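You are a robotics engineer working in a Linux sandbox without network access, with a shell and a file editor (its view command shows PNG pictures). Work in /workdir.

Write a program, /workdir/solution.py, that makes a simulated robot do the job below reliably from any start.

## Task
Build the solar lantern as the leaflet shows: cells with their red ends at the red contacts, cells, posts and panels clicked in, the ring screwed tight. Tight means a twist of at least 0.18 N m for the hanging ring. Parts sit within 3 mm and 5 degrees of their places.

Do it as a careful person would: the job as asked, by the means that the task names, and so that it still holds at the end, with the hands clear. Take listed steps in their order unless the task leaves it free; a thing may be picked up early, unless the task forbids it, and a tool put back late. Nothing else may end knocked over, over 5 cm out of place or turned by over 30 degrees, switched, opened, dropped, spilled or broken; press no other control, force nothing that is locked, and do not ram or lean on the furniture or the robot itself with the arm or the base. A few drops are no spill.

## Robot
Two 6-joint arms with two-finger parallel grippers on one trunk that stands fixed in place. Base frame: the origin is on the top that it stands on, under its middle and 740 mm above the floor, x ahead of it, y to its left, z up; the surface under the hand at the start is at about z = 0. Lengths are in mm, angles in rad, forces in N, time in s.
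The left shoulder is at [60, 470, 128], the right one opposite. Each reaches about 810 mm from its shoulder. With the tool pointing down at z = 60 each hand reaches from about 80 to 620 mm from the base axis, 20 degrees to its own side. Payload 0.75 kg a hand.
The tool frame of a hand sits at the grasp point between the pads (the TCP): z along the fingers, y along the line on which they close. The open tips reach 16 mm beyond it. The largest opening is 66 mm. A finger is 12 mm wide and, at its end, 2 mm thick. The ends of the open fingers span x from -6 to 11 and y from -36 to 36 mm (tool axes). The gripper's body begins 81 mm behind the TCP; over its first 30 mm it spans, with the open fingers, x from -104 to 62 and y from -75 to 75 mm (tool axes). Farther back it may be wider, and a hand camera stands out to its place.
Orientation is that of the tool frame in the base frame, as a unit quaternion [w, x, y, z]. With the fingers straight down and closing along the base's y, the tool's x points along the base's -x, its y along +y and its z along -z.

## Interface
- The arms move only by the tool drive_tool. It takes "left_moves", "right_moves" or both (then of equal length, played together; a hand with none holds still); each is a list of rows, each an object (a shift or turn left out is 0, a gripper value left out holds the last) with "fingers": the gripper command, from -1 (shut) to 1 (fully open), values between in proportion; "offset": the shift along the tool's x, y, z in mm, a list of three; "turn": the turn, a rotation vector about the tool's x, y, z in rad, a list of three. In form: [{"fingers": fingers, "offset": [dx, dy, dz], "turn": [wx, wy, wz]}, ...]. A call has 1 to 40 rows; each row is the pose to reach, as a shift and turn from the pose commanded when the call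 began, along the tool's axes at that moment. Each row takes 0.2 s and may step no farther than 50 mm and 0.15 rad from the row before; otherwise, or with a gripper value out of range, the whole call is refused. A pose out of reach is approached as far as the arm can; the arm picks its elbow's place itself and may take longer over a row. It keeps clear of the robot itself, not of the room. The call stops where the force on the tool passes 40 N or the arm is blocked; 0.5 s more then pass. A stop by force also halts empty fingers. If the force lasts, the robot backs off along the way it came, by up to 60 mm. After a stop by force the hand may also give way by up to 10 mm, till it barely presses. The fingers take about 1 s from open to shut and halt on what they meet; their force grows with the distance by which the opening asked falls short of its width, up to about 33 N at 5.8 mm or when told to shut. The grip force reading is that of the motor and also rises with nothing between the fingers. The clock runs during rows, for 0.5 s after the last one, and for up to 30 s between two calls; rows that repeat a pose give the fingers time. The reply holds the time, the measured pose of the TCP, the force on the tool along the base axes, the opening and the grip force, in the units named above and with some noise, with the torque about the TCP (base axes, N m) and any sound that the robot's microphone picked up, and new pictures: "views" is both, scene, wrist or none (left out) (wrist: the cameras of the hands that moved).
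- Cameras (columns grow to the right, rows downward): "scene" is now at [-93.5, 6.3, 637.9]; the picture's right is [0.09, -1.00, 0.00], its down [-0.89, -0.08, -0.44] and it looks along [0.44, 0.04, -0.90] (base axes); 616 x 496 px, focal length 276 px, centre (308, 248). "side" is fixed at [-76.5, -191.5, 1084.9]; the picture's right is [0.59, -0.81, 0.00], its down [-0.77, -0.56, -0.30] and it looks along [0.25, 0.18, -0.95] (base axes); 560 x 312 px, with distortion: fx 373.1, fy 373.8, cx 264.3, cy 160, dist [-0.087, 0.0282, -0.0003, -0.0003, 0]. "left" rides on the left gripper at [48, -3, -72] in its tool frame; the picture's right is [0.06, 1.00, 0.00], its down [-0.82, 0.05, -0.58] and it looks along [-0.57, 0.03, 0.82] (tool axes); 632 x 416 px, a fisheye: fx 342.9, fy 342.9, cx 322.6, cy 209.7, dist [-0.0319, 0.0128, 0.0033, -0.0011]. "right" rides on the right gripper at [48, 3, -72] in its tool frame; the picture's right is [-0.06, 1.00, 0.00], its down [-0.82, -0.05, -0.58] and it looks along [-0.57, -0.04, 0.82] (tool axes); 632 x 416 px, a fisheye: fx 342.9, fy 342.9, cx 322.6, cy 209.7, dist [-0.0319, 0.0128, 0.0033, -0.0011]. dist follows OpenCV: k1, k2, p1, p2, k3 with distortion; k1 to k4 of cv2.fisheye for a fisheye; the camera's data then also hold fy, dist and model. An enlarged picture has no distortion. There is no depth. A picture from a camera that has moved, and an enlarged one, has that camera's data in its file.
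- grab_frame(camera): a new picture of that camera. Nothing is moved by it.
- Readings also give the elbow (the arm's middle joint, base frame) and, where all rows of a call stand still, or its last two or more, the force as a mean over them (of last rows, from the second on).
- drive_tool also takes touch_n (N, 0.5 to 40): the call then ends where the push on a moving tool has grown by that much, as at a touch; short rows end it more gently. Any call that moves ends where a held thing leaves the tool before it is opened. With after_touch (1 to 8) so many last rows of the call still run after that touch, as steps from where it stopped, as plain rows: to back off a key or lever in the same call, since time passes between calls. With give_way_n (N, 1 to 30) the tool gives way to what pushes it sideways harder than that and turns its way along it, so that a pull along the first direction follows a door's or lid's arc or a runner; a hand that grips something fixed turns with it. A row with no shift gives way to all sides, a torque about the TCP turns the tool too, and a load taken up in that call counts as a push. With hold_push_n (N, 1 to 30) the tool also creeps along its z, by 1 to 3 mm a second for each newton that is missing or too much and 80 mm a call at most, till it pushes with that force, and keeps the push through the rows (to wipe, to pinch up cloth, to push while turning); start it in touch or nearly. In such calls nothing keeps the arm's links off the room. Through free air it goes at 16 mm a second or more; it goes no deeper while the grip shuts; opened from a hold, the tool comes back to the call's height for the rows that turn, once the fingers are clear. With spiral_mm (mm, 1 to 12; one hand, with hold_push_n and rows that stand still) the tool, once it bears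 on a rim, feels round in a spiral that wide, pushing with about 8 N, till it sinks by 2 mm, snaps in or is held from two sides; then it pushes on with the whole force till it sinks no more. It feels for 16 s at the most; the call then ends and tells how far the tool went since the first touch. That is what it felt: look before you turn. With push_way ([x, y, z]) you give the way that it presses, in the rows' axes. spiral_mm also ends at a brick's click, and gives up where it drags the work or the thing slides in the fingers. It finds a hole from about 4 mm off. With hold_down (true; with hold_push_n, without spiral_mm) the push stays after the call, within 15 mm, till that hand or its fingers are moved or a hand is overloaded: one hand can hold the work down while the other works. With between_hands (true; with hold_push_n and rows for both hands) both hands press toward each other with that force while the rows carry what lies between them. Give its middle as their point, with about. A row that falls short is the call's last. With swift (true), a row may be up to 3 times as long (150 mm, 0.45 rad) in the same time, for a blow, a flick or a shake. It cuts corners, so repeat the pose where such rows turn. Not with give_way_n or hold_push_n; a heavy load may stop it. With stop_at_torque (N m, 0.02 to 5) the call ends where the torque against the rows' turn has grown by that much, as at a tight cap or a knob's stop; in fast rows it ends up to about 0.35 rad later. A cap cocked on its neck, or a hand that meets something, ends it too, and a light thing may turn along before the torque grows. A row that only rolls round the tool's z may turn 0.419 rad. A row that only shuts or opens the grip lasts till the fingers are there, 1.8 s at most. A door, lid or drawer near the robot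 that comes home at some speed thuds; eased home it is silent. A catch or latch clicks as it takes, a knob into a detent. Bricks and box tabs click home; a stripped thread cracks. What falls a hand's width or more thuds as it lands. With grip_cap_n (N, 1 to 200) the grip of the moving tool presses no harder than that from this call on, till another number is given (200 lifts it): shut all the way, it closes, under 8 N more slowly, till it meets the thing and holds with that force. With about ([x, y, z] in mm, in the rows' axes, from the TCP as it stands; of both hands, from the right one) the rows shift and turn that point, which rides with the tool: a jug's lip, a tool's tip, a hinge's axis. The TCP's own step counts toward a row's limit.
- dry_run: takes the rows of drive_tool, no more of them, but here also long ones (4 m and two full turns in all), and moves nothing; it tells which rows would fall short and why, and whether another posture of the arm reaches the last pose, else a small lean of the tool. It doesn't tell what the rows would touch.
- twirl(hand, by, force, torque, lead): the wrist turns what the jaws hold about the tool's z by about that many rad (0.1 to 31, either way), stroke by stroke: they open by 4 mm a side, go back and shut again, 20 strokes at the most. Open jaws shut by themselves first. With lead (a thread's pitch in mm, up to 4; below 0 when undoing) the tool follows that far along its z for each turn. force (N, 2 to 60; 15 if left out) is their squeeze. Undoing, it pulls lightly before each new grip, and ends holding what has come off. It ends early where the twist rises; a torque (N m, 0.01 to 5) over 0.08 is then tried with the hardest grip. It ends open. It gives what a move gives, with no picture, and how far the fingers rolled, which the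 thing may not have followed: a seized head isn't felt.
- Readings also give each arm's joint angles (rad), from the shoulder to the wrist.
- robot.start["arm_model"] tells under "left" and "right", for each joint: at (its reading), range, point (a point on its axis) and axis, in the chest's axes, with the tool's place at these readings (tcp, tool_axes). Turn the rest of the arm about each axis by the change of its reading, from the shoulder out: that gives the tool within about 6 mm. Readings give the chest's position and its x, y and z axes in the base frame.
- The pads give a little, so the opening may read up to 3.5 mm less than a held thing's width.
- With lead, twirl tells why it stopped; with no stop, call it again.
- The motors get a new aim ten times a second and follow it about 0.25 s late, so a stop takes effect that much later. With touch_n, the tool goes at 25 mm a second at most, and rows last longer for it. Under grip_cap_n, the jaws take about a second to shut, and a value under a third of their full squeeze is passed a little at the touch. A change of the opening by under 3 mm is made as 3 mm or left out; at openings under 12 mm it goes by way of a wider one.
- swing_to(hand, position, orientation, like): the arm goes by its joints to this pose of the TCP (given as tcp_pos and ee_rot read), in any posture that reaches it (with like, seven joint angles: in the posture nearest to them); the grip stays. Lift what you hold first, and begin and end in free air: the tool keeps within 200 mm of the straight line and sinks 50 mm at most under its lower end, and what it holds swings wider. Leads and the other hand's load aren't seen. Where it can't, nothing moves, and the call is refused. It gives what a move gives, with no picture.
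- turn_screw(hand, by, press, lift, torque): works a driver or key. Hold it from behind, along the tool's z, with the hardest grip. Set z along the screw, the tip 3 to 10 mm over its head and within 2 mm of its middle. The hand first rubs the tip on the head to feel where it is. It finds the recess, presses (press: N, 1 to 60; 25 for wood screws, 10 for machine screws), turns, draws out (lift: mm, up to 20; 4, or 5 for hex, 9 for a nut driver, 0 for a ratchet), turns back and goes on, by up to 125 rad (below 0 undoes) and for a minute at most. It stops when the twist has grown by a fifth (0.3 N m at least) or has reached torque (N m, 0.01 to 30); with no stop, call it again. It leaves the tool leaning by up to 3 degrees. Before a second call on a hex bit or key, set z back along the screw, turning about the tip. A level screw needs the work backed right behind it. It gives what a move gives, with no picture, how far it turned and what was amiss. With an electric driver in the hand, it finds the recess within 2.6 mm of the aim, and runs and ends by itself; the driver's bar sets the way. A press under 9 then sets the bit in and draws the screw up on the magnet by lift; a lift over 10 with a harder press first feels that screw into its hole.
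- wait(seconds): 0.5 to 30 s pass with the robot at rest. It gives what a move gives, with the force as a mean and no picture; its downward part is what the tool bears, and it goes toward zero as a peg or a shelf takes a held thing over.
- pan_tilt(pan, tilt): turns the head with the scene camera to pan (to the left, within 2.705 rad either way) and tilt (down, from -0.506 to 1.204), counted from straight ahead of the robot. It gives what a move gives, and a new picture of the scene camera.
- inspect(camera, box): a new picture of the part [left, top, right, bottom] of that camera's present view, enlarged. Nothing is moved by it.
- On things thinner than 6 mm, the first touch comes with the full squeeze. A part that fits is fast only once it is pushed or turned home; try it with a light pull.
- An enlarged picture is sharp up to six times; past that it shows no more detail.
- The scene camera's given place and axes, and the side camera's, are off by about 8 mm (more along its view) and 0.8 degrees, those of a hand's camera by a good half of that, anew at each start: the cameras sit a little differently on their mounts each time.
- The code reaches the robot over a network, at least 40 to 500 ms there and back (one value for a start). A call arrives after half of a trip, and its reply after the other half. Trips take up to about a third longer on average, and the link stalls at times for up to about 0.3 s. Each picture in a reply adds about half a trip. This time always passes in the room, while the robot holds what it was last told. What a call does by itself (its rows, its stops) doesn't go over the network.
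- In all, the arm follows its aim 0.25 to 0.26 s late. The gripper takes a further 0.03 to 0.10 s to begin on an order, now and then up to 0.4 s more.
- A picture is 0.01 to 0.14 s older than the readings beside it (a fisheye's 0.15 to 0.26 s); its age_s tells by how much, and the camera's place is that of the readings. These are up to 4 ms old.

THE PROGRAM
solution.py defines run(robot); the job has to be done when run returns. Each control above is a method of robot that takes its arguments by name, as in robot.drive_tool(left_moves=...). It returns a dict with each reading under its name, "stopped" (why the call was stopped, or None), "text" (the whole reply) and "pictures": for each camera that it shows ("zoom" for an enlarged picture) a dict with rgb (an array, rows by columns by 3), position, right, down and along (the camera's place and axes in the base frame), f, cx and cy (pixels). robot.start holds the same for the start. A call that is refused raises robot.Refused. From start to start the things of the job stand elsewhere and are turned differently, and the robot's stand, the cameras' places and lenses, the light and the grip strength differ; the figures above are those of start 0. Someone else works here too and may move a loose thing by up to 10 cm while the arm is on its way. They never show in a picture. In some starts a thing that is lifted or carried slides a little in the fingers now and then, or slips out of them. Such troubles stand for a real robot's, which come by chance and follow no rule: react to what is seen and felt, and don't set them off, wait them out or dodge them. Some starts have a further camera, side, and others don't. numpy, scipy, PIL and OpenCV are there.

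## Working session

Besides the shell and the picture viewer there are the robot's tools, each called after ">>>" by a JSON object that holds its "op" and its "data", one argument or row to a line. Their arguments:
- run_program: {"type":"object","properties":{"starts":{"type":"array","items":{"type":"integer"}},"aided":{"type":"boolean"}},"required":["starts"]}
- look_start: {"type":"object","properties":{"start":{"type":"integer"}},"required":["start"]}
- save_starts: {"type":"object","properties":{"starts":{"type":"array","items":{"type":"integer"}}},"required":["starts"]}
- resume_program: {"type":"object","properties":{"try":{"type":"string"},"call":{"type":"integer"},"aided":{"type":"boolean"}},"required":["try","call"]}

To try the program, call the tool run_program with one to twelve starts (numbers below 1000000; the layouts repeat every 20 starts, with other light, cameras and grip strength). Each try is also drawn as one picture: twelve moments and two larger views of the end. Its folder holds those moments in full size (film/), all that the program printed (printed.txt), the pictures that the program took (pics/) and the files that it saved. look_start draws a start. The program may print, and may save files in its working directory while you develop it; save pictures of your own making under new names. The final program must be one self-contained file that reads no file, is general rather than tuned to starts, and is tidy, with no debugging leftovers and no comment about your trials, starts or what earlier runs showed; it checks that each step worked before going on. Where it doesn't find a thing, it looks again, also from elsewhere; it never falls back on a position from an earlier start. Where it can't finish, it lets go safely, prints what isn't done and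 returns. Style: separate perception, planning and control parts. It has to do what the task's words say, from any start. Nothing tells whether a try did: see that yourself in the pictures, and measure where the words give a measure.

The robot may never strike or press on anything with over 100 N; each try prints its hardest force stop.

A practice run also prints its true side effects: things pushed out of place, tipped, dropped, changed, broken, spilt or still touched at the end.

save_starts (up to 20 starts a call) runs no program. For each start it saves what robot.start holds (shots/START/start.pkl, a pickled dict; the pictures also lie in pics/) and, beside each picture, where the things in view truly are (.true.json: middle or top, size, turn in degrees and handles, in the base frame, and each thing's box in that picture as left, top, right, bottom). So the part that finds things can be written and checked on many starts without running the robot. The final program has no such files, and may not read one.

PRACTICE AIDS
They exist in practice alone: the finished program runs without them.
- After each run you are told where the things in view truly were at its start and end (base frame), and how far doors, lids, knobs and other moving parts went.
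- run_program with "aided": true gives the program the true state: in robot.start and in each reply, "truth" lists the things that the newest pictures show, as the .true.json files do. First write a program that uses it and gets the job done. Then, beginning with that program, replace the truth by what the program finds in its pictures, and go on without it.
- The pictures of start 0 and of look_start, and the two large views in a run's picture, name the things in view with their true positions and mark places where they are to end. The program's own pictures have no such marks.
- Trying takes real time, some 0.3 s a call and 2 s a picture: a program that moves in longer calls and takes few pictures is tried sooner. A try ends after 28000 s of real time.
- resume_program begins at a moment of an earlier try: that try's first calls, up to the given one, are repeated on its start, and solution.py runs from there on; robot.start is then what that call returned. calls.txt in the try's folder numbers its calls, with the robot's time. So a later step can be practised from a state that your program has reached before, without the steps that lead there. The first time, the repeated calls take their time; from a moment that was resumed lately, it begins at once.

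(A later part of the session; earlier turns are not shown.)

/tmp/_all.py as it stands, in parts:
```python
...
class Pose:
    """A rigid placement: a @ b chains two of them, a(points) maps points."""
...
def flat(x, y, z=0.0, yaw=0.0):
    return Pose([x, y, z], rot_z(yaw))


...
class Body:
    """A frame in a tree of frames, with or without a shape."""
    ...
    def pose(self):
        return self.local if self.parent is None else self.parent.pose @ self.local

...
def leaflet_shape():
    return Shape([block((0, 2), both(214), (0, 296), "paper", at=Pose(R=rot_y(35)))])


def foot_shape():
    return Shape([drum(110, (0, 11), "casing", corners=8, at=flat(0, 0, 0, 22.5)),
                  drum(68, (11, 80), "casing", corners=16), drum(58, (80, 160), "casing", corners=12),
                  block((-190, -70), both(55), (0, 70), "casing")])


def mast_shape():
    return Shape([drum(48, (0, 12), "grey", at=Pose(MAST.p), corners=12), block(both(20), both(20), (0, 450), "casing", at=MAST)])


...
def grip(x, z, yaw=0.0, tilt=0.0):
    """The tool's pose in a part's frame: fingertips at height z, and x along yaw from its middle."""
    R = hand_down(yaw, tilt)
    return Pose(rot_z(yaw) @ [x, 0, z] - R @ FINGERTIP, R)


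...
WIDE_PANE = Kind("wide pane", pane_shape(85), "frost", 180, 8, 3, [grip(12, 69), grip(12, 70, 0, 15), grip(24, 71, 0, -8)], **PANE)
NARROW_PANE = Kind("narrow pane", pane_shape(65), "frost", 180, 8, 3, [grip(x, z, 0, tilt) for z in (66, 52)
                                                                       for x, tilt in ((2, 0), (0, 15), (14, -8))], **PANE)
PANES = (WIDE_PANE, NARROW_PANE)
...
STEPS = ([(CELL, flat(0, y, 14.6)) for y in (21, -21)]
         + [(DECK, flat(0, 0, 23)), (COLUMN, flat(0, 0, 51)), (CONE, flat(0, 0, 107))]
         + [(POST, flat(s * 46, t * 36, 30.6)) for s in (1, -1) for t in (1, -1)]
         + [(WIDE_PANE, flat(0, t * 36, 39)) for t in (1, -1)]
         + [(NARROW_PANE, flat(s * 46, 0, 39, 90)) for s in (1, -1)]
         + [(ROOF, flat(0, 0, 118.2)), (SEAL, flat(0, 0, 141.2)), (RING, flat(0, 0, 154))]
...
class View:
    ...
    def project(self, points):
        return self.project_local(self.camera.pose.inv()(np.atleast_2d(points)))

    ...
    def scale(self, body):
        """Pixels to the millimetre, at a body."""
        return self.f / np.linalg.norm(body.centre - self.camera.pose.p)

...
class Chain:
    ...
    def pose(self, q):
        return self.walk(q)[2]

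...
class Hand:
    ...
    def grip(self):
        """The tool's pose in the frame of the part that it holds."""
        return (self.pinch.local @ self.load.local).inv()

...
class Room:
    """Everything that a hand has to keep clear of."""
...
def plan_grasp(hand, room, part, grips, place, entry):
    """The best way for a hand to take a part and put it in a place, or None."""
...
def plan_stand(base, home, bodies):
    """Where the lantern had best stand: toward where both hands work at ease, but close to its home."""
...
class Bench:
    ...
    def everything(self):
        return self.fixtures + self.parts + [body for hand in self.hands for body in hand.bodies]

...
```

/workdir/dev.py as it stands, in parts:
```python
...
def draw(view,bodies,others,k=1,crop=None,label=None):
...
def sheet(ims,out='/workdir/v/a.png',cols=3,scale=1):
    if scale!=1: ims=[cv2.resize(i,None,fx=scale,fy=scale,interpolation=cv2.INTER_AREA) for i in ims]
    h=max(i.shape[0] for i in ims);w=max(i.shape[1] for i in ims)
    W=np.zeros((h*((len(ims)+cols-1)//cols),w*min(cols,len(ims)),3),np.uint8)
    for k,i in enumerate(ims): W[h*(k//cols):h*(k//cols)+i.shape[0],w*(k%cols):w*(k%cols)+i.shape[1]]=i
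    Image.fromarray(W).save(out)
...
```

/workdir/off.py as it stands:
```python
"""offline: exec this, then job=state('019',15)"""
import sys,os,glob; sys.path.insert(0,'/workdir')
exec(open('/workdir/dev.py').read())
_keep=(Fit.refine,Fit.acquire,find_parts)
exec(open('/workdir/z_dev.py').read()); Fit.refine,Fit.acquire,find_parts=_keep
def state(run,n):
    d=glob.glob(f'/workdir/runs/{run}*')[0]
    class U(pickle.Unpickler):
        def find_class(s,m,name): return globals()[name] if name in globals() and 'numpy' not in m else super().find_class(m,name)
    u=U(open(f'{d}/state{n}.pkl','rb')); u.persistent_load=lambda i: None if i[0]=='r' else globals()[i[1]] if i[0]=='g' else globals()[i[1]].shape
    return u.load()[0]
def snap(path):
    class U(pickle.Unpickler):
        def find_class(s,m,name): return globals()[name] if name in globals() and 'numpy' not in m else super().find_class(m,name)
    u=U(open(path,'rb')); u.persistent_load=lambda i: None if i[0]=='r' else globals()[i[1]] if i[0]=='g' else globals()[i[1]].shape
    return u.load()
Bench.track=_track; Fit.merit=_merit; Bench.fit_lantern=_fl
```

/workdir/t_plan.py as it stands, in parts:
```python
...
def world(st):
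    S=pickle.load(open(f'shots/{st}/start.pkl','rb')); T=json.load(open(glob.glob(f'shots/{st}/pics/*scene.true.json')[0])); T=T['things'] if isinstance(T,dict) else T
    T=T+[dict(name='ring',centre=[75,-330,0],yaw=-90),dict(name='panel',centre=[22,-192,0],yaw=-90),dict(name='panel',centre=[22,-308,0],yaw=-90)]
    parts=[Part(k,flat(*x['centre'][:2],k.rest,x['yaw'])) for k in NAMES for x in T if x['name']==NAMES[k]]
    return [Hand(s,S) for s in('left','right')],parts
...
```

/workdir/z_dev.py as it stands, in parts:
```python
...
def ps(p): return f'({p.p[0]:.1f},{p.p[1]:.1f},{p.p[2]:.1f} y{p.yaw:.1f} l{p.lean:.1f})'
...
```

```bash
cd /workdir && cat src/a_geom.py
```

```text
import contextlib
import copy
import itertools
from dataclasses import dataclass, field

import cv2
import numpy as np
from scipy.ndimage import maximum_filter1d
from scipy.optimize import least_squares
from scipy.spatial.transform import Rotation

# ---------------------------------------------------------------- geometry


def rot(vector):
    return cv2.Rodrigues(np.array(vector, float))[0]


def rot_x(degrees):
    return rot([np.radians(degrees), 0, 0])


def rot_y(degrees):
    return rot([0, np.radians(degrees), 0])


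def rot_z(degrees):
    return rot([0, 0, np.radians(degrees)])


def rotvec(matrix):
    return Rotation.from_matrix(matrix).as_rotvec()


def from_axes(x, y, z):
    """The rotation nearest to three rounded axes."""
    u, _, v = np.linalg.svd(np.array([x, y, z], float).T)
    return u @ v


def unit(v):
    v = np.asarray(v, float)
    return v / (np.linalg.norm(v, axis=-1, keepdims=True) + 1e-12)


def wrap(degrees, period=360.0):
    return (degrees + period / 2) % period - period / 2


class Pose:
    """A rigid placement: a @ b chains two of them, a(points) maps points."""

    def __init__(self, p=(0, 0, 0), R=None):
        self.p = np.array(p, float)
        self.R = np.eye(3) if R is None else np.array(R, float)

    def __matmul__(self, other):
        return Pose(self.R @ other.p + self.p, self.R @ other.R)

    def __call__(self, points):
        return np.asarray(points, float) @ self.R.T + self.p

    def inv(self):
        return Pose(-self.R.T @ self.p, self.R.T)

    def shifted(self, shift):
        return Pose(self.p + shift, self.R)

    def raised(self, height):
        return self.shifted([0, 0, height])

    def nudged(self, twist):
        return self @ Pose(twist[:3], rot(twist[3:]))

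    def twist_to(self, other):
        step = self.inv() @ other
        return np.r_[step.p, rotvec(step.R)]

    def toward(self, other, share):
        return self.nudged(self.twist_to(other) * share)

    @property
    def yaw(self):
        return np.degrees(np.arctan2(self.R[1, 0], self.R[0, 0]))

    @property
    def lean(self):
        return np.degrees(np.arccos(np.clip(self.R[2, 2], -1, 1)))


def flat(x, y, z=0.0, yaw=0.0):
    return Pose([x, y, z], rot_z(yaw))


def gap(a, b):
    """Distance in mm and angle in degrees between two poses."""
    twist = a.twist_to(b)
    return np.linalg.norm(twist[:3]), np.degrees(np.linalg.norm(twist[3:]))


class Solid:
    """A convex solid lofted between two outlines with equally many corners.

    The edges of smooth sides and of soft rims show only against what lies behind them."""

    def __init__(self, lower, upper, paint, smooth=False, rims=(True, True), seen=True):
        n = len(lower)
        self.vertices = np.vstack([lower, upper]).astype(float)
        self.paint = paint
        lower, upper = self.vertices[:n], self.vertices[n:]
        nxt = np.roll(np.arange(n), -1)
        caps = [np.cross(ring - ring[0], ring[nxt] - ring[0]).sum(0) for ring in (lower, upper)]
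        normals = unit(np.vstack([np.cross(upper[nxt] - lower, upper - lower[nxt])] + caps))
        anchors = np.vstack([lower, lower[:1], upper[:1]])
        outward = ((anchors - self.vertices.mean(0)) * normals).sum(1) > 0
        self.normals = np.where(outward[:, None], normals, -normals)
        self.offsets = (self.vertices @ self.normals.T).max(0)
        edges = []
        for i in range(n if seen else 0):
            edges.append((i, i + n, i, (i - 1) % n, smooth))
            if rims[0]:
                edges.append((i, nxt[i], i, n, rims[0] == "soft"))
            if rims[1]:
                edges.append((i + n, nxt[i] + n, i, n + 1, rims[1] == "soft"))
        self.edges = np.array(edges, int).reshape(-1, 5)

    def skin(self):
        """Points along all edges, 3 mm apart at most."""
        lower, upper = np.split(self.vertices, 2)
        starts = np.vstack([lower, lower, upper])
        ends = np.vstack([upper, np.roll(lower, 1, 0), np.roll(upper, 1, 0)])
        return np.vstack([np.linspace(a, b, int(np.linalg.norm(b - a) / 3) + 2) for a, b in zip(starts, ends)])


def oblong(xs, ys, z):
    (x0, x1), (y0, y1) = sorted(xs), sorted(ys)
    return np.array([[x0, y0, z], [x1, y0, z], [x1, y1, z], [x0, y1, z]], float)


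def circle(radius, z, corners=32):
    a = np.arange(corners) * 2 * np.pi / corners
    return np.c_[radius * np.cos(a), radius * np.sin(a), np.full(corners, float(z))]


def block(xs, ys, zs, paint, at=Pose(), **options):
    return Solid(at(oblong(xs, ys, zs[0])), at(oblong(xs, ys, zs[1])), paint, **options)


def drum(radius, zs, paint, top_radius=None, at=Pose(), corners=32, **options):
    upper = circle(radius if top_radius is None else top_radius, zs[1], corners)
    return Solid(at(circle(radius, zs[0], corners)), at(upper), paint, smooth=True, **options)


def both(half):
    return -half, half


class Shape:
    """The solids of one rigid thing, packed into arrays. Up to the level of rack, a rack hides it as it waits."""

    def __init__(self, solids, rack=-np.inf):
        self.solids, self.rack = solids, rack
        first_vertex = np.cumsum([0] + [len(s.vertices) for s in solids])
        self.first_face = np.cumsum([0] + [len(s.normals) for s in solids])[:-1]
        self.vertices = np.vstack([s.vertices for s in solids])
        self.normals = np.vstack([s.normals for s in solids])
        self.offsets = np.concatenate([s.offsets for s in solids])
        self.edges = np.vstack([s.edges + [v, v, f, f, 0]
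                                for s, v, f in zip(solids, first_vertex, self.first_face)])
        self.centre = (self.vertices.min(0) + self.vertices.max(0)) / 2
        self.radius = np.linalg.norm(self.vertices - self.centre, axis=1).max()
        dots = np.vstack([s.skin() for s in solids])
        self.skin = dots[np.unique(np.round(dots / 2.5), axis=0, return_index=True)[1]]

    def cast(self, origin, rays):
        """Distance, surface normal and solid of the first hit of each ray."""
        count = len(rays)
        depth, normal, which = np.full(count, np.inf), np.zeros((count, 3)), np.zeros(count, int)
        to_centre = self.centre - origin
        near = np.flatnonzero(np.linalg.norm(np.cross(rays, to_centre), axis=1) < self.radius)
        if len(near):
            slope = (self.normals @ rays[near].T).astype(np.float32)
            slope[np.abs(slope) < 1e-9] = 1e-9
            reach = (self.offsets - self.normals @ origin).astype(np.float32)[:, None] / slope
            entering = np.where(slope < 0, reach, -np.inf)
            enter = np.maximum.reduceat(entering, self.first_face)
            leave = np.minimum.reduceat(np.where(slope > 0, reach, np.inf), self.first_face)
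            enter = np.where((enter < leave) & (enter > 0), enter, np.inf)
            depth[near], which[near] = enter.min(0), enter.argmin(0)
            normal[near] = self.normals[(entering == enter.min(0)).argmax(0)]
        return depth, normal, which

    def clearance(self, points):
        """A lower bound of each point's distance from the shape; negative inside."""
        beyond = self.normals @ points.T - self.offsets[:, None]
        return np.maximum.reduceat(beyond, self.first_face).min(0)


class Body:
    """A frame in a tree of frames, with or without a shape."""

    def __init__(self, shape=None, local=None, parent=None):
        self.shape, self.parent = shape, parent
        self.local = local or Pose()

    @property
    def pose(self):
        return self.local if self.parent is None else self.parent.pose @ self.local

    @property
    def centre(self):
        return self.pose(self.shape.centre)

    def place(self, pose):
        self.local = pose if self.parent is None else self.parent.pose.inv() @ pose

    def attach(self, parent):
        pose = self.pose
        self.parent = parent
        self.place(pose)

    def chain(self):
        return [self] + (self.parent.chain() if self.parent else [])
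```

View /workdir/runs/037_start35/film.png

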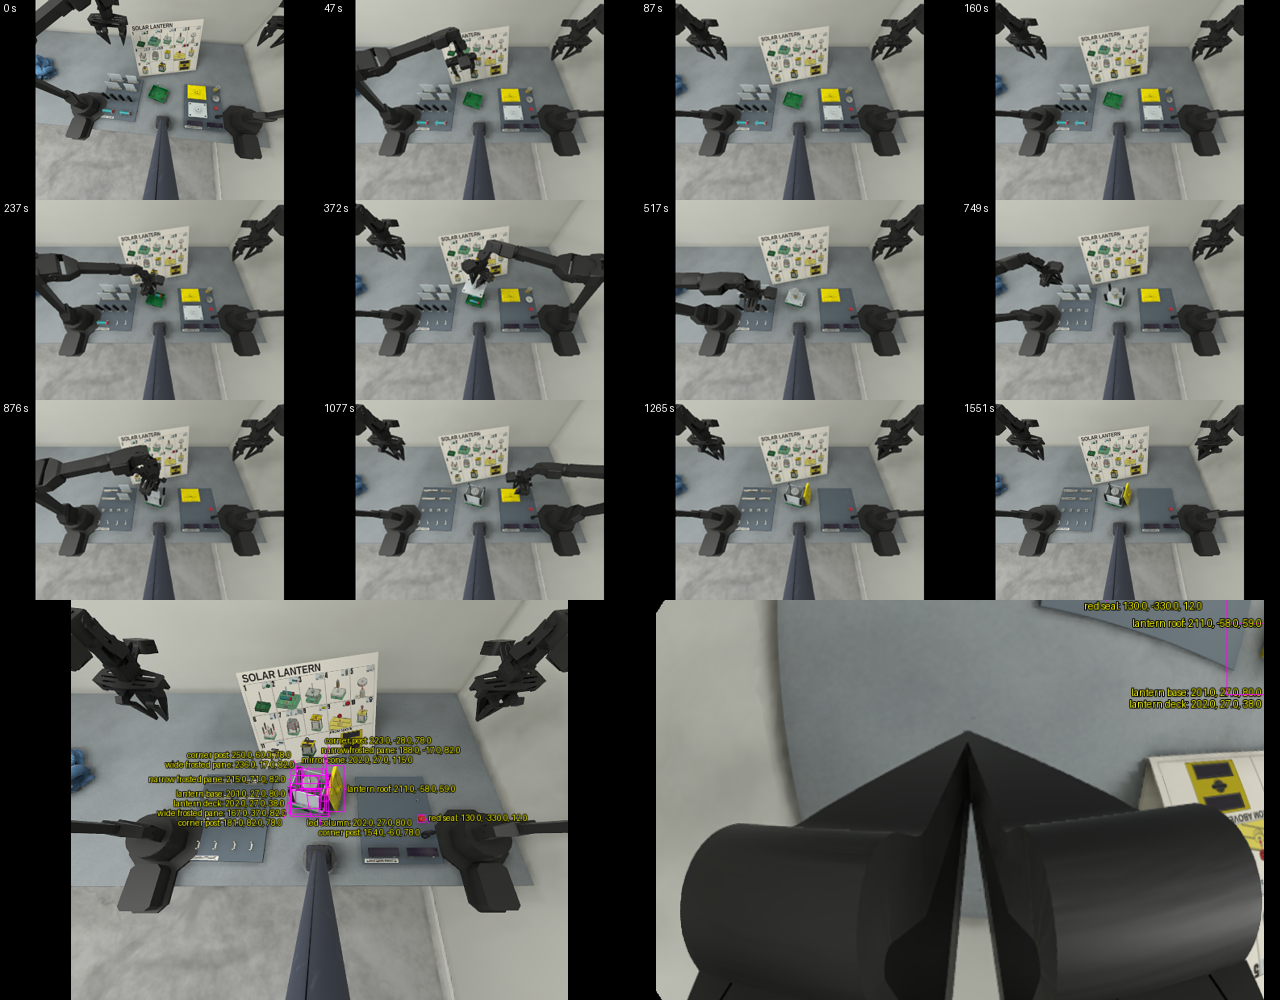

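```bash
cd /workdir && grep -n "track seal\|R .*seal" runs/037_start27/log.txt | cut -c1-220 | sed 's/  */ /g' | head -30; grep "track seal" runs/03[0-7]*/log.txt | grep -v start27 | sed 's/  */ /g' | cut -c1-200 | head -12; ls runs/037_start27/k | grep seal | tr '\n' ' '; cat dev.py
```

```text
878:[826 1228s] track seal [264, 265] 0.87/217 1.00/9 | 0.87/218 1.00/8 | 0.87/217 1.00/9 | 0.87/217 1.00/9 => -1.0 0.9 0.4 |0.0 0.0 0.0
884:[834 1239s] track seal [266, 267] 0.93/229 0.00/0 | 0.85/220 0.00/0 | 0.90/227 0.00/0 | 0.80/210 0.00/0 => -0.4 0.1 0.1 |-0.2 -4.9 -0.1
891:[839 1250s] track seal [268, 269] 0.80/186 0.00/0 | 0.81/196 0.00/0 | 0.80/189 0.00/0 | 0.81/189 0.00/0 => -0.3 -0.1 0.3 |-0.1 -0.2 -0.1
905:[855 1265s] track seal [274, 275] 0.78/186 0.00/0 | 0.77/188 0.00/0 | 0.78/190 0.00/0 | 0.77/184 0.00/0 => 0.0 0.0 -0.1 |-0.2 0.0 -0.2
918:[870 1280s] track seal [280, 281] 0.81/191 0.00/0 | 0.75/182 0.00/0 | 0.78/190 0.00/0 | 0.81/192 0.00/0 => 0.0 0.0 -0.1 |-0.2 0.1 -0.1
942:[887 1301s] track seal [287, 288] 0.84/200 0.00/0 | 0.79/192 0.00/0 | 0.78/190 0.00/0 | 0.85/202 0.00/0 => -0.0 0.0 -0.0 |-0.1 -0.0 -0.1
957:[904 1317s] track seal [293, 294] 0.82/196 0.00/0 | 0.81/193 0.00/0 | 0.81/194 0.00/0 | 0.80/192 0.00/0 => -0.0 -0.0 0.1 |-0.1 0.0 -0.1
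970:[919 1332s] track seal [299, 300] 0.74/174 0.00/0 | 0.74/173 0.00/0 | 0.74/172 0.00/0 | 0.74/174 0.00/0 => 0.0 0.0 -0.1 |-0.0 -0.1 -0.1
994:[936 1353s] track seal [306, 307] 0.78/185 0.00/0 | 0.77/182 0.00/0 | 0.77/182 0.00/0 | 0.76/182 0.00/0 => -0.0 0.0 0.0 |0.0 0.0 0.1
1007:[951 1368s] track seal [312, 313] 0.72/163 0.00/0 | 0.73/173 0.00/0 | 0.73/174 0.00/0 | 0.73/164 0.00/0 => -0.0 -0.0 0.1 |0.0 -0.1 0.1
1020:[966 1382s] track seal [318, 319] 0.82/196 0.00/0 | 0.82/201 0.00/0 | 0.81/194 0.00/0 | 0.81/195 0.00/0 => 0.0 -0.0 0.0 |-0.1 0.2 -0.1
1064:[1000 1445s] track seal [328, 329] 0.86/272 0.89/71 | 0.84/266 0.89/71 | 0.63/197 0.89/71 | 0.86/272 0.88/70 => -1.9 -0.7 -1.1 |0.1 0.1 -0.0
1070:[1008 1456s] track seal [330, 331] 0.79/204 0.91/42 | 0.80/206 0.92/43 | 0.79/203 0.92/44 | 0.80/207 0.92/43 => -0.9 0.0 1.2 |0.0 -0.9 -0.1
1077:[1012 1463s] track seal [332, 333] 0.46/118 0.00/0 | 0.46/121 0.00/0 | 0.47/122 0.00/0 | 0.46/117 0.00/0 => -0.0 0.1 -0.5 |0.5 2.4 -0.3
runs/030_start29/log.txt:[1051 1448s] track seal [261] 0.88/219 0.88/219 0.88/219 -0.9 -0.2 0.1 |-0.0 -0.0 0.0
runs/030_start29/log.txt:[1058 1457s] track seal [262] 0.94/229 -0.4 -0.1 0.2 |0.2 -1.5 0.1
runs/030_start29/log.txt:[1061 1466s] track seal [263] 0.81/198 0.84/204 0.84/198 -0.3 0.0 0.5 |0.1 -2.2 0.2
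runs/037_start38/log.txt:[671 1131s] track seal [221, 222] 0.88/218 0.85/11 | 0.88/219 0.79/11 | 0.88/218 0.79/11 | 0.88/218 0.85/11 => -0.3 -1.4 -0.4 |0.0 -0.0 -0.0
runs/037_start38/log.txt:[679 1142s] track seal [223, 224] 0.91/226 0.00/0 | 0.86/238 0.00/0 | 0.91/223 0.00/0 | 0.80/209 0.00/0 => -0.9 -0.0 0.8 |0.1 -5.3 -0.1
runs/037_start38/log.txt:[683 1152s] track seal [225, 226] 0.84/200 0.65/26 | 0.83/197 0.60/24 | 0.77/201 0.59/24 | 0.83/187 0.60/24 => -0.3 -0.0 0.3 |-0.0 0.4 0.0
0826_track_seal.pkl 0834_track_seal.pkl 0839_track_seal.pkl 0855_track_seal.pkl 0870_track_seal.pkl 0887_track_seal.pkl 0904_track_seal.pkl 0919_track_seal.pkl 0936_track_seal.pkl 0951_track_seal.pkl 0966_track_seal.pkl 1000_track_seal.pkl 1008_track_seal.pkl 1012_track_seal.pkl import sys; sys.path.insert(0,"/workdir")
import glob,pickle,json,time,sys,os
_src=''.join(open(f).read() for f in sorted(glob.glob('/workdir/src/[a-y]_*.py')))
open('/tmp/_all.py','w').write(_src)
exec(compile(_src,'/tmp/_all.py','exec'))
from PIL import Image
np.set_printoptions(precision=2,suppress=True,linewidth=200)
def campose(c):
    u,_,v=np.linalg.svd(np.array([c['right'],c['down'],c['along']]).T); return Pose(c['position'],u@v)
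def draw(view,bodies,others,k=1,crop=None,label=None):
    im=cv2.resize(np.clip(view.rgb,0,255).astype(np.uint8),None,fx=k,fy=k,interpolation=cv2.INTER_CUBIC)
    for b in bodies:
        o=Outline(view,b,others,4)
        if not len(o): continue
        o.search(3); w=o.match(1.2)[1]
        for p,x in zip((o.pixels+.5)*k-.5,w): cv2.circle(im,(int(p[0]*16),int(p[1]*16)),12,(0,0,255) if x>.5 else (255,0,255),-1,cv2.LINE_AA,4)
    if crop: im=np.ascontiguousarray(im[int(crop[1]*k):int(crop[3]*k),int(crop[0]*k):int(crop[2]*k)])
    if label: cv2.putText(im,label,(4,16),0,.55,(255,128,0),2)
    return im
def sheet(ims,out='/workdir/v/a.png',cols=3,scale=1):
    if scale!=1: ims=[cv2.resize(i,None,fx=scale,fy=scale,interpolation=cv2.INTER_AREA) for i in ims]
    h=max(i.shape[0] for i in ims);w=max(i.shape[1] for i in ims)
    W=np.zeros((h*((len(ims)+cols-1)//cols),w*min(cols,len(ims)),3),np.uint8)
    for k,i in enumerate(ims): W[h*(k//cols):h*(k//cols)+i.shape[0],w*(k%cols):w*(k%cols)+i.shape[1]]=i
    Image.fromarray(W).save(out)
def dimfit(items,keys,rounds=4,sig=3.0,reach=(6,4,3,3)):
    """items: list of (view, [(body,maker)], others, free dict)"""
    for rd in range(rounds):
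        nodes=[];sg=[]
        for v,bs,ot,fr in items:
            for n,s in fr.items():
                if n not in nodes: nodes.append(n); sg.append(s)
        N=6*len(nodes); outs=[]
        makers={b:m for v,bs,ot,fr in items for b,m in bs}
        dV={}
        for b,m in makers.items():
            b.shape=m(); dV[b]=[]
            for k in keys:
                D[k]+=.01; dV[b].append((m().vertices-b.shape.vertices)/.01); D[k]-=.01
            dV[b]=np.array(dV[b])
        for v,bs,ot,fr in items:
            for b,m in bs:
                o=Outline(v,b,ot,3)
                if len(o)==0: continue
                o.search(reach[min(rd,len(reach)-1)]); J=o.jacobian(nodes); Jb=o.jacobian([b])[:,:3] if b not in v.camera.chain() else 0
                dP=dV[b][:,o.ends[:,0]]*(1-o.share)+dV[b][:,o.ends[:,1]]*o.share
                outs.append((o,np.c_[J,np.einsum('knj,nj->nk',dP,Jb)],dP))
        st=np.r_[1/np.concatenate(sg)**2,np.ones(len(keys))/sig**2]; acc=np.zeros(len(st))
        for s in np.geomspace(reach[min(rd,len(reach)-1)]/2,.8,8):
            H=np.diag(st); g=-st*acc
            for o,J,dP in outs:
                m,w=o.match(s); w=w/(o.noise()**2+s*s); H+=J.T@(J*w[:,None]); g+=J.T@(m*w)
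            d=np.linalg.solve(H,g); acc+=d
            for n,t in zip(nodes,d[:N].reshape(-1,6)): n.local=n.local.nudged(t)
            for k,x in zip(keys,d[N:]): D[k]+=x
            for o,J,dP in outs: o.points=o.points+np.einsum('k,knj->nj',d[N:],dP)
        for b,m in makers.items(): b.shape=m()
    sd=np.sqrt(np.diag(np.linalg.inv(H)))[N:]
    print(', '.join(f"{k}={D[k]:.2f}({s:.2f})" for k,s in zip(keys,sd)))
def rect(view,pose,xs,ys,k=6,grid=5):
    X,Y=np.meshgrid(np.arange(xs[0],xs[1],1/k),np.arange(ys[1],ys[0],-1/k))
    uv=view.project(pose(np.c_[X.ravel(),Y.ravel(),0*X.ravel()])).reshape(*X.shape,2).astype(np.float32)
    im=cv2.remap(np.clip(view.rgb,0,255).astype(np.uint8),uv,None,cv2.INTER_CUBIC)
    for x in range(int(np.ceil(xs[0]/grid))*grid,xs[1],grid):
        for y in range(int(np.ceil(ys[0]/grid))*grid,ys[1],grid):
            cv2.circle(im,(int((x-xs[0])*k),int((ys[1]-y)*k)),1,(255,0,0) if x%(2*grid)==0 and y%(2*grid)==0 else (0,0,255),-1)
        if x%(2*grid)==0: cv2.putText(im,str(x),(int((x-xs[0])*k)-8,12),0,.4,(255,0,255),1)
    for y in range(int(np.ceil(ys[0]/grid/2))*grid*2,ys[1],grid*2): cv2.putText(im,str(y),(0,int((ys[1]-y)*k)+4),0,.4,(255,0,255),1)
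    return im
exec(open('/workdir/z_dev.py').read().split('def hush')[0]); _z=open('/workdir/z_dev.py').read(); exec(_z[_z.index('def _persist'):_z.index('def TRUTH')])
def LOG(*a): print(*a)

def ps(p): return f'({p.p[0]:.0f},{p.p[1]:.0f},{p.p[2]:.0f} y{p.yaw:.0f})'
```

```bash
cd /workdir && cat > t_se.py <<'E'
exec(open('/workdir/off.py').read())
ims=[]
for f in ('0826','0834','0839'):
    S=snap(f'runs/037_start27/k/{f}_track_seal.pkl'); b,views,bodies,frame=S[:4]
    v=views[0]; c=v.project(bodies[0].centre)[0]; r=20*v.scale(bodies[0]); crop=[max(0,c[0]-r),max(0,c[1]-r),c[0]+r,c[1]+r]
    ims.append(draw(v,bodies,b.everything(),400/(2*r),crop,f))
    if f!='0826': print(ps(b.hands[1].grip), b.hands[1].grip.lean)
sheet(ims)
E
python3 t_se.py
```

```text
(-6.4,0.0,18.7 y-0.0 l165.1) 165.13608041683466
(-6.9,0.0,18.6 y-0.1 l160.3) 160.2503605755975
```

View /workdir/v/a.png

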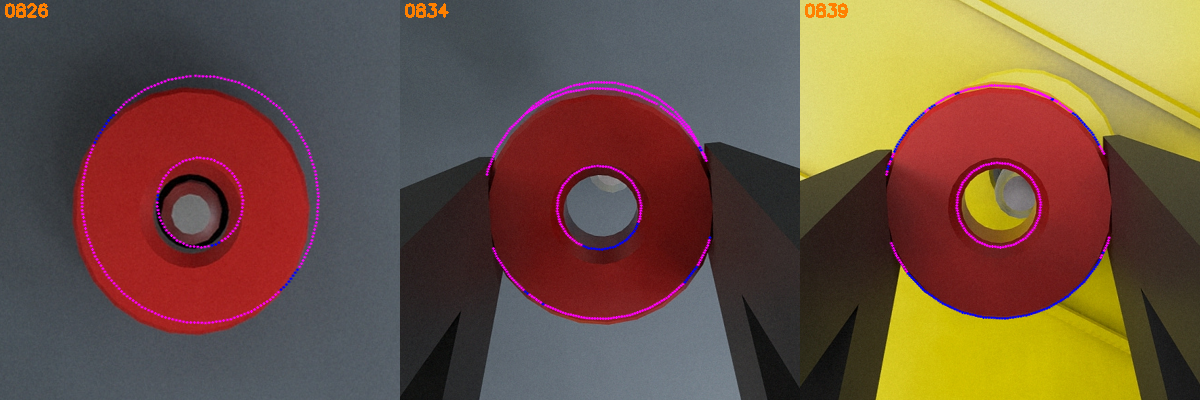

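```bash
cd /workdir && cat t_pl2.py; cat t_plan.py | head -40
```

```text
exec(open('/workdir/t_plan.py').read().split("if __name__")[0])
for st in range(int(sys.argv[1]),20,2):
    hands,parts=world(st); base=parts[0]; fix=[Body(foot_shape(),Pose(h.foot)) for h in hands]+[Body(mast_shape()),Body(leaflet_shape(),flat(345,0))]
    base.local=plan_stand(base,base.pose,fix+parts[1:])
    out=[]; t=time.time()
    for kind,seat in STEPS:
        part=min([p for p in parts if p.kind is kind and p.parent is None],key=lambda p:abs(p.pose.p[1]))
        room=Room([p for p in parts+fix if p is not part])
        if kind is RING: part.local=flat(110,-70,0,-90)
        g=plan_fitting(hands,room,part,base.pose@seat)
        if not g: out.append('NONE-'+kind.name[:3])
        elif kind in PANES: out.append(f'{kind.name[:1]}{g.hand.side[0]}{kind.grips.index(g.grip)}')
        part.parent=base; part.local=seat
    print(st,f'{base.pose.p[:2].round()} {base.pose.yaw:.0f}',' '.join(out),f'{time.time()-t:.0f}s',flush=True)
exec(open('/workdir/dev.py').read())
NAMES={BASE:'lantern base',DECK:'lantern deck',ROOF:'lantern roof',COLUMN:'led column',CONE:'mirror cone',SEAL:'red seal',CELL:'lantern cell',POST:'corner post',WIDE_PANE:'wide frosted pane',NARROW_PANE:'narrow frosted pane',RING:'ring',PANEL:'panel'}
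def world(st):
    S=pickle.load(open(f'shots/{st}/start.pkl','rb')); T=json.load(open(glob.glob(f'shots/{st}/pics/*scene.true.json')[0])); T=T['things'] if isinstance(T,dict) else T
    T=T+[dict(name='ring',centre=[75,-330,0],yaw=-90),dict(name='panel',centre=[22,-192,0],yaw=-90),dict(name='panel',centre=[22,-308,0],yaw=-90)]
    parts=[Part(k,flat(*x['centre'][:2],k.rest,x['yaw'])) for k in NAMES for x in T if x['name']==NAMES[k]]
    return [Hand(s,S) for s in('left','right')],parts
if __name__=='__main__':
  for arg in sys.argv[1:]:
    st,*at=map(int,arg.split(','))
    hands,parts=world(st); base=parts[0]; fix=[Body(foot_shape(),Pose(h.foot)) for h in hands]+[Body(mast_shape(),flat(22,0)),Body(leaflet_shape(),flat(345,0))]
    if at: base.local=flat(at[0],at[1],1,at[2] if len(at)>2 else base.pose.yaw)
    out=[]; t=time.time()
    for kind,seat in STEPS:
        part=min([p for p in parts if p.kind is kind and p.parent is None],key=lambda p:abs(p.pose.p[1]))
        room=Room([p for p in parts+fix if p is not part])
        if kind is RING: part.local=flat(110,-70,0,-90)
        g=plan_fitting(hands,room,part,base.pose@seat)
        if g:
            q=g.hand.joints_for((g.put@g.grip).raised(kind.entry+3))
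            out.append(f'{kind.name[:2]}{g.hand.side[0]}{q[2]:.1f}')
        else: out.append('NONE-'+kind.name[:3])
        part.parent=base; part.local=seat
    print(st,ps(base.pose),' '.join(out),f'{time.time()-t:.0f}s')
```

```bash
cd /workdir && cp -r src src_bak_037 && cat > t_pl4.py <<'E'
exec(open('/workdir/t_plan.py').read().split("if __name__")[0])
C={WIDE_PANE:[(0,66,8),(0,69,8),(0,70,15),(6,69,3),(12,69,0),(12,70,15),(24,71,-8)],NARROW_PANE:[(0,60,0),(0,66,0),(0,66,15),(7,66,-4),(14,66,-8)]}
for st in range(int(sys.argv[1]),20,2):
    hands,parts=world(st); base=parts[0]; fix=[Body(foot_shape(),Pose(h.foot)) for h in hands]+[Body(mast_shape()),Body(leaflet_shape(),flat(345,0))]
    base.local=plan_stand(base,base.pose,fix+parts[1:])
    out=[]; t=time.time()
    for kind,seat in STEPS:
        part=min([p for p in parts if p.kind is kind and p.parent is None],key=lambda p:abs(p.pose.p[1]))
        room=Room([p for p in parts+fix if p is not part])
        if kind in PANES:
            out.append(''.join('x' if plan_grasp(hands[0],room,part,[grip(x,z,0,tl)],base.pose@seat,kind.entry) else '.' for x,z,tl in C[kind]))
        part.parent=base; part.local=seat
    print(st,f'{base.pose.p[:2].round()} {base.pose.yaw:.0f}',' '.join(out),f'{time.time()-t:.0f}s',flush=True)
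E
(python3 t_pl4.py 0 > p0.txt & python3 t_pl4.py 1 > p1.txt; wait); sort -n p0.txt p1.txt
```

```text
0 [202.  14.] -71 xxxxxxx xxxxxxx xxxxx xxxxx 9s
1 [205.  25.] -77 xxxxxxx xxxxxxx xxxxx xxxxx 8s
2 [205.  25.] -110 xxxxxxx xxxxxxx xxxxx xxxxx 6s
3 [205.  25.] -92 xxxxxxx xxxxxxx xxxxx xxxxx 6s
4 [205.  25.] -90 xxxxxxx xxxxxxx xxxxx xxxxx 8s
5 [205.  25.] -101 xxxxxxx xxxxxxx xxxxx xxxxx 6s
6 [205.  25.] -81 xxxxxxx xxxxxxx xxxxx xxxxx 7s
7 [205.  25.] -73 xxxxxxx xxxxxxx xxxxx xxxxx 7s
8 [205.  25.] -106 xxxxxxx xxxxxxx xxxxx xxxxx 7s
9 [205.  25.] -76 xxxxxxx xxxxxxx xxxxx xxxxx 7s
10 [205.  25.] -53 xxxxxxx xxxxxxx xxxxx xxxxx 8s
11 [205.  25.] -100 xxxxxxx xxxxxxx xxxxx xxxxx 7s
12 [205.  25.] -105 xxxxxxx xxxxxxx xxxxx xxxxx 6s
13 [205.  25.] -106 xxxxxxx xxxxxxx xxxxx xxxxx 7s
14 [205.  25.] -71 xxxxxxx xxxxxxx xxxxx xxxxx 7s
15 [205.  25.] -107 xxxxxxx xxxxxxx xxxxx xxxxx 7s
16 [205.  25.] -106 xxxxxxx xxxxxxx xxxxx xxxxx 6s
17 [205.  20.] -93 xxxxxxx xxxxxxx xxxxx xxxxx 9s
18 [205.  25.] -72 xxxxxxx xxxxxxx xxxxx xxxxx 6s
19 [205.  25.] -89 xxxxxxx xxxxxxx xxxxx xxxxx 8s
```

```bash
cd /workdir && sed -n '1,/STEP 0r1/p' runs/037_start34/log.txt | sed 's/  */ /g' | cut -c1-190 | head -50
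```

```text
[2 4s] < travel Room (340.0,423.1,240.0 y170.5 l180.0) miss [ 0.8 0.41 -0.2 ][-0.14 -0.28 0.33] F[ 5.4 -2.3 2.8] w66.0
[4 8s] < travel Room (340.0,-422.9,240.0 y-170.5 l180.0) miss [1.1 0.21 1. ][ 0.18 0.02 -0.17] F[6.5 0.5 3. ] w66.0
[9 9s] found 3 of 3 [1, 2, 3] deck(104.7,-220.2,-0.1 y-90.8 l0.1); roof(232.4,-223.2,-2.9 y-90.9 l0.6); base(216.0,-4.2,-8.5 y-71.5 l0.6)
[10 9s] refine [4] deck 0.97/514 ; deck 0.2 0.3 -0.6 |0.2 -0.1 0.0
[11 9s] refine [5] roof 0.80/337 ; roof -1.3 -2.6 3.4 |0.7 0.5 0.2
[12 9s] refine [6] base 0.82/1209 ; base -0.7 -1.2 2.5 |-0.1 0.4 0.1
[13 9s] found 1 of 1 [7] leaflet(394.6,21.6,13.3 y-14.5 l0.7)
[15 25s] acquire [8] finger 1.00/56, finger 1.00/55 ; left.cam 2.3 2.2 0.4 |-0.4 -0.0 -0.3
[19 32s] acquire [9] base 0.71/417 ; left.tool -16.5 -13.1 -8.5 |6.2 -0.1 1.9
[21 34s] refine [10] base 0.72/1511 ; base -0.8 0.2 1.7 |0.0 1.7 -0.1
[21 34s] refine [11] base 0.72/1515 ; base -0.0 -0.0 0.0 |-0.0 0.1 0.0
[24 39s] acquire [12] base 0.84/568 ; left.tool 4.3 1.4 -2.2 |0.1 -0.3 -0.2
[26 40s] refine [13] base 0.85/1025 ; base -0.2 0.3 0.6 |0.2 0.2 -0.1
[26 40s] refine [14] base 0.85/1025 ; base -0.0 0.0 0.0 |0.0 0.0 -0.0
[29 45s] acquire [15] base 0.66/295 ; left.tool -42.3 47.8 16.4 |-1.8 -3.2 -10.6
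[31 46s] refine [16] base 0.74/1222 ; base -0.2 -1.0 -0.9 |-2.6 1.0 0.1
[31 46s] refine [17] base 0.73/1210 ; base -0.0 -0.0 -0.0 |-0.1 0.0 -0.0
[34 53s] refine [18] base 0.07/104 ; base 4.0 1.3 -2.1 |0.4 -0.5 0.7
[38 67s] refine [19] base 0.05/92 ; base -2.8 -2.3 3.4 |-0.0 -0.1 3.0
[41 72s] refine [20] base 0.03/55 ; base -5.2 -2.8 0.1 |-0.7 0.8 0.6
[44 79s] refine [21] base 0.03/29 ; base -1.8 -2.5 -0.9 |-0.2 0.1 0.5
[45 85s] < travel Room (340.0,423.1,240.0 y170.5 l180.0) miss [ 0.33 -0.77 0.21][-0.06 -0.04 -0.31] F[-7.3 -2.3 -4.6] w66.0
[45 85s] cal [ 0.39 0.28 0.22 12.06 45.49 39.16]
[45 85s] === STEP 0r1 call 45
```

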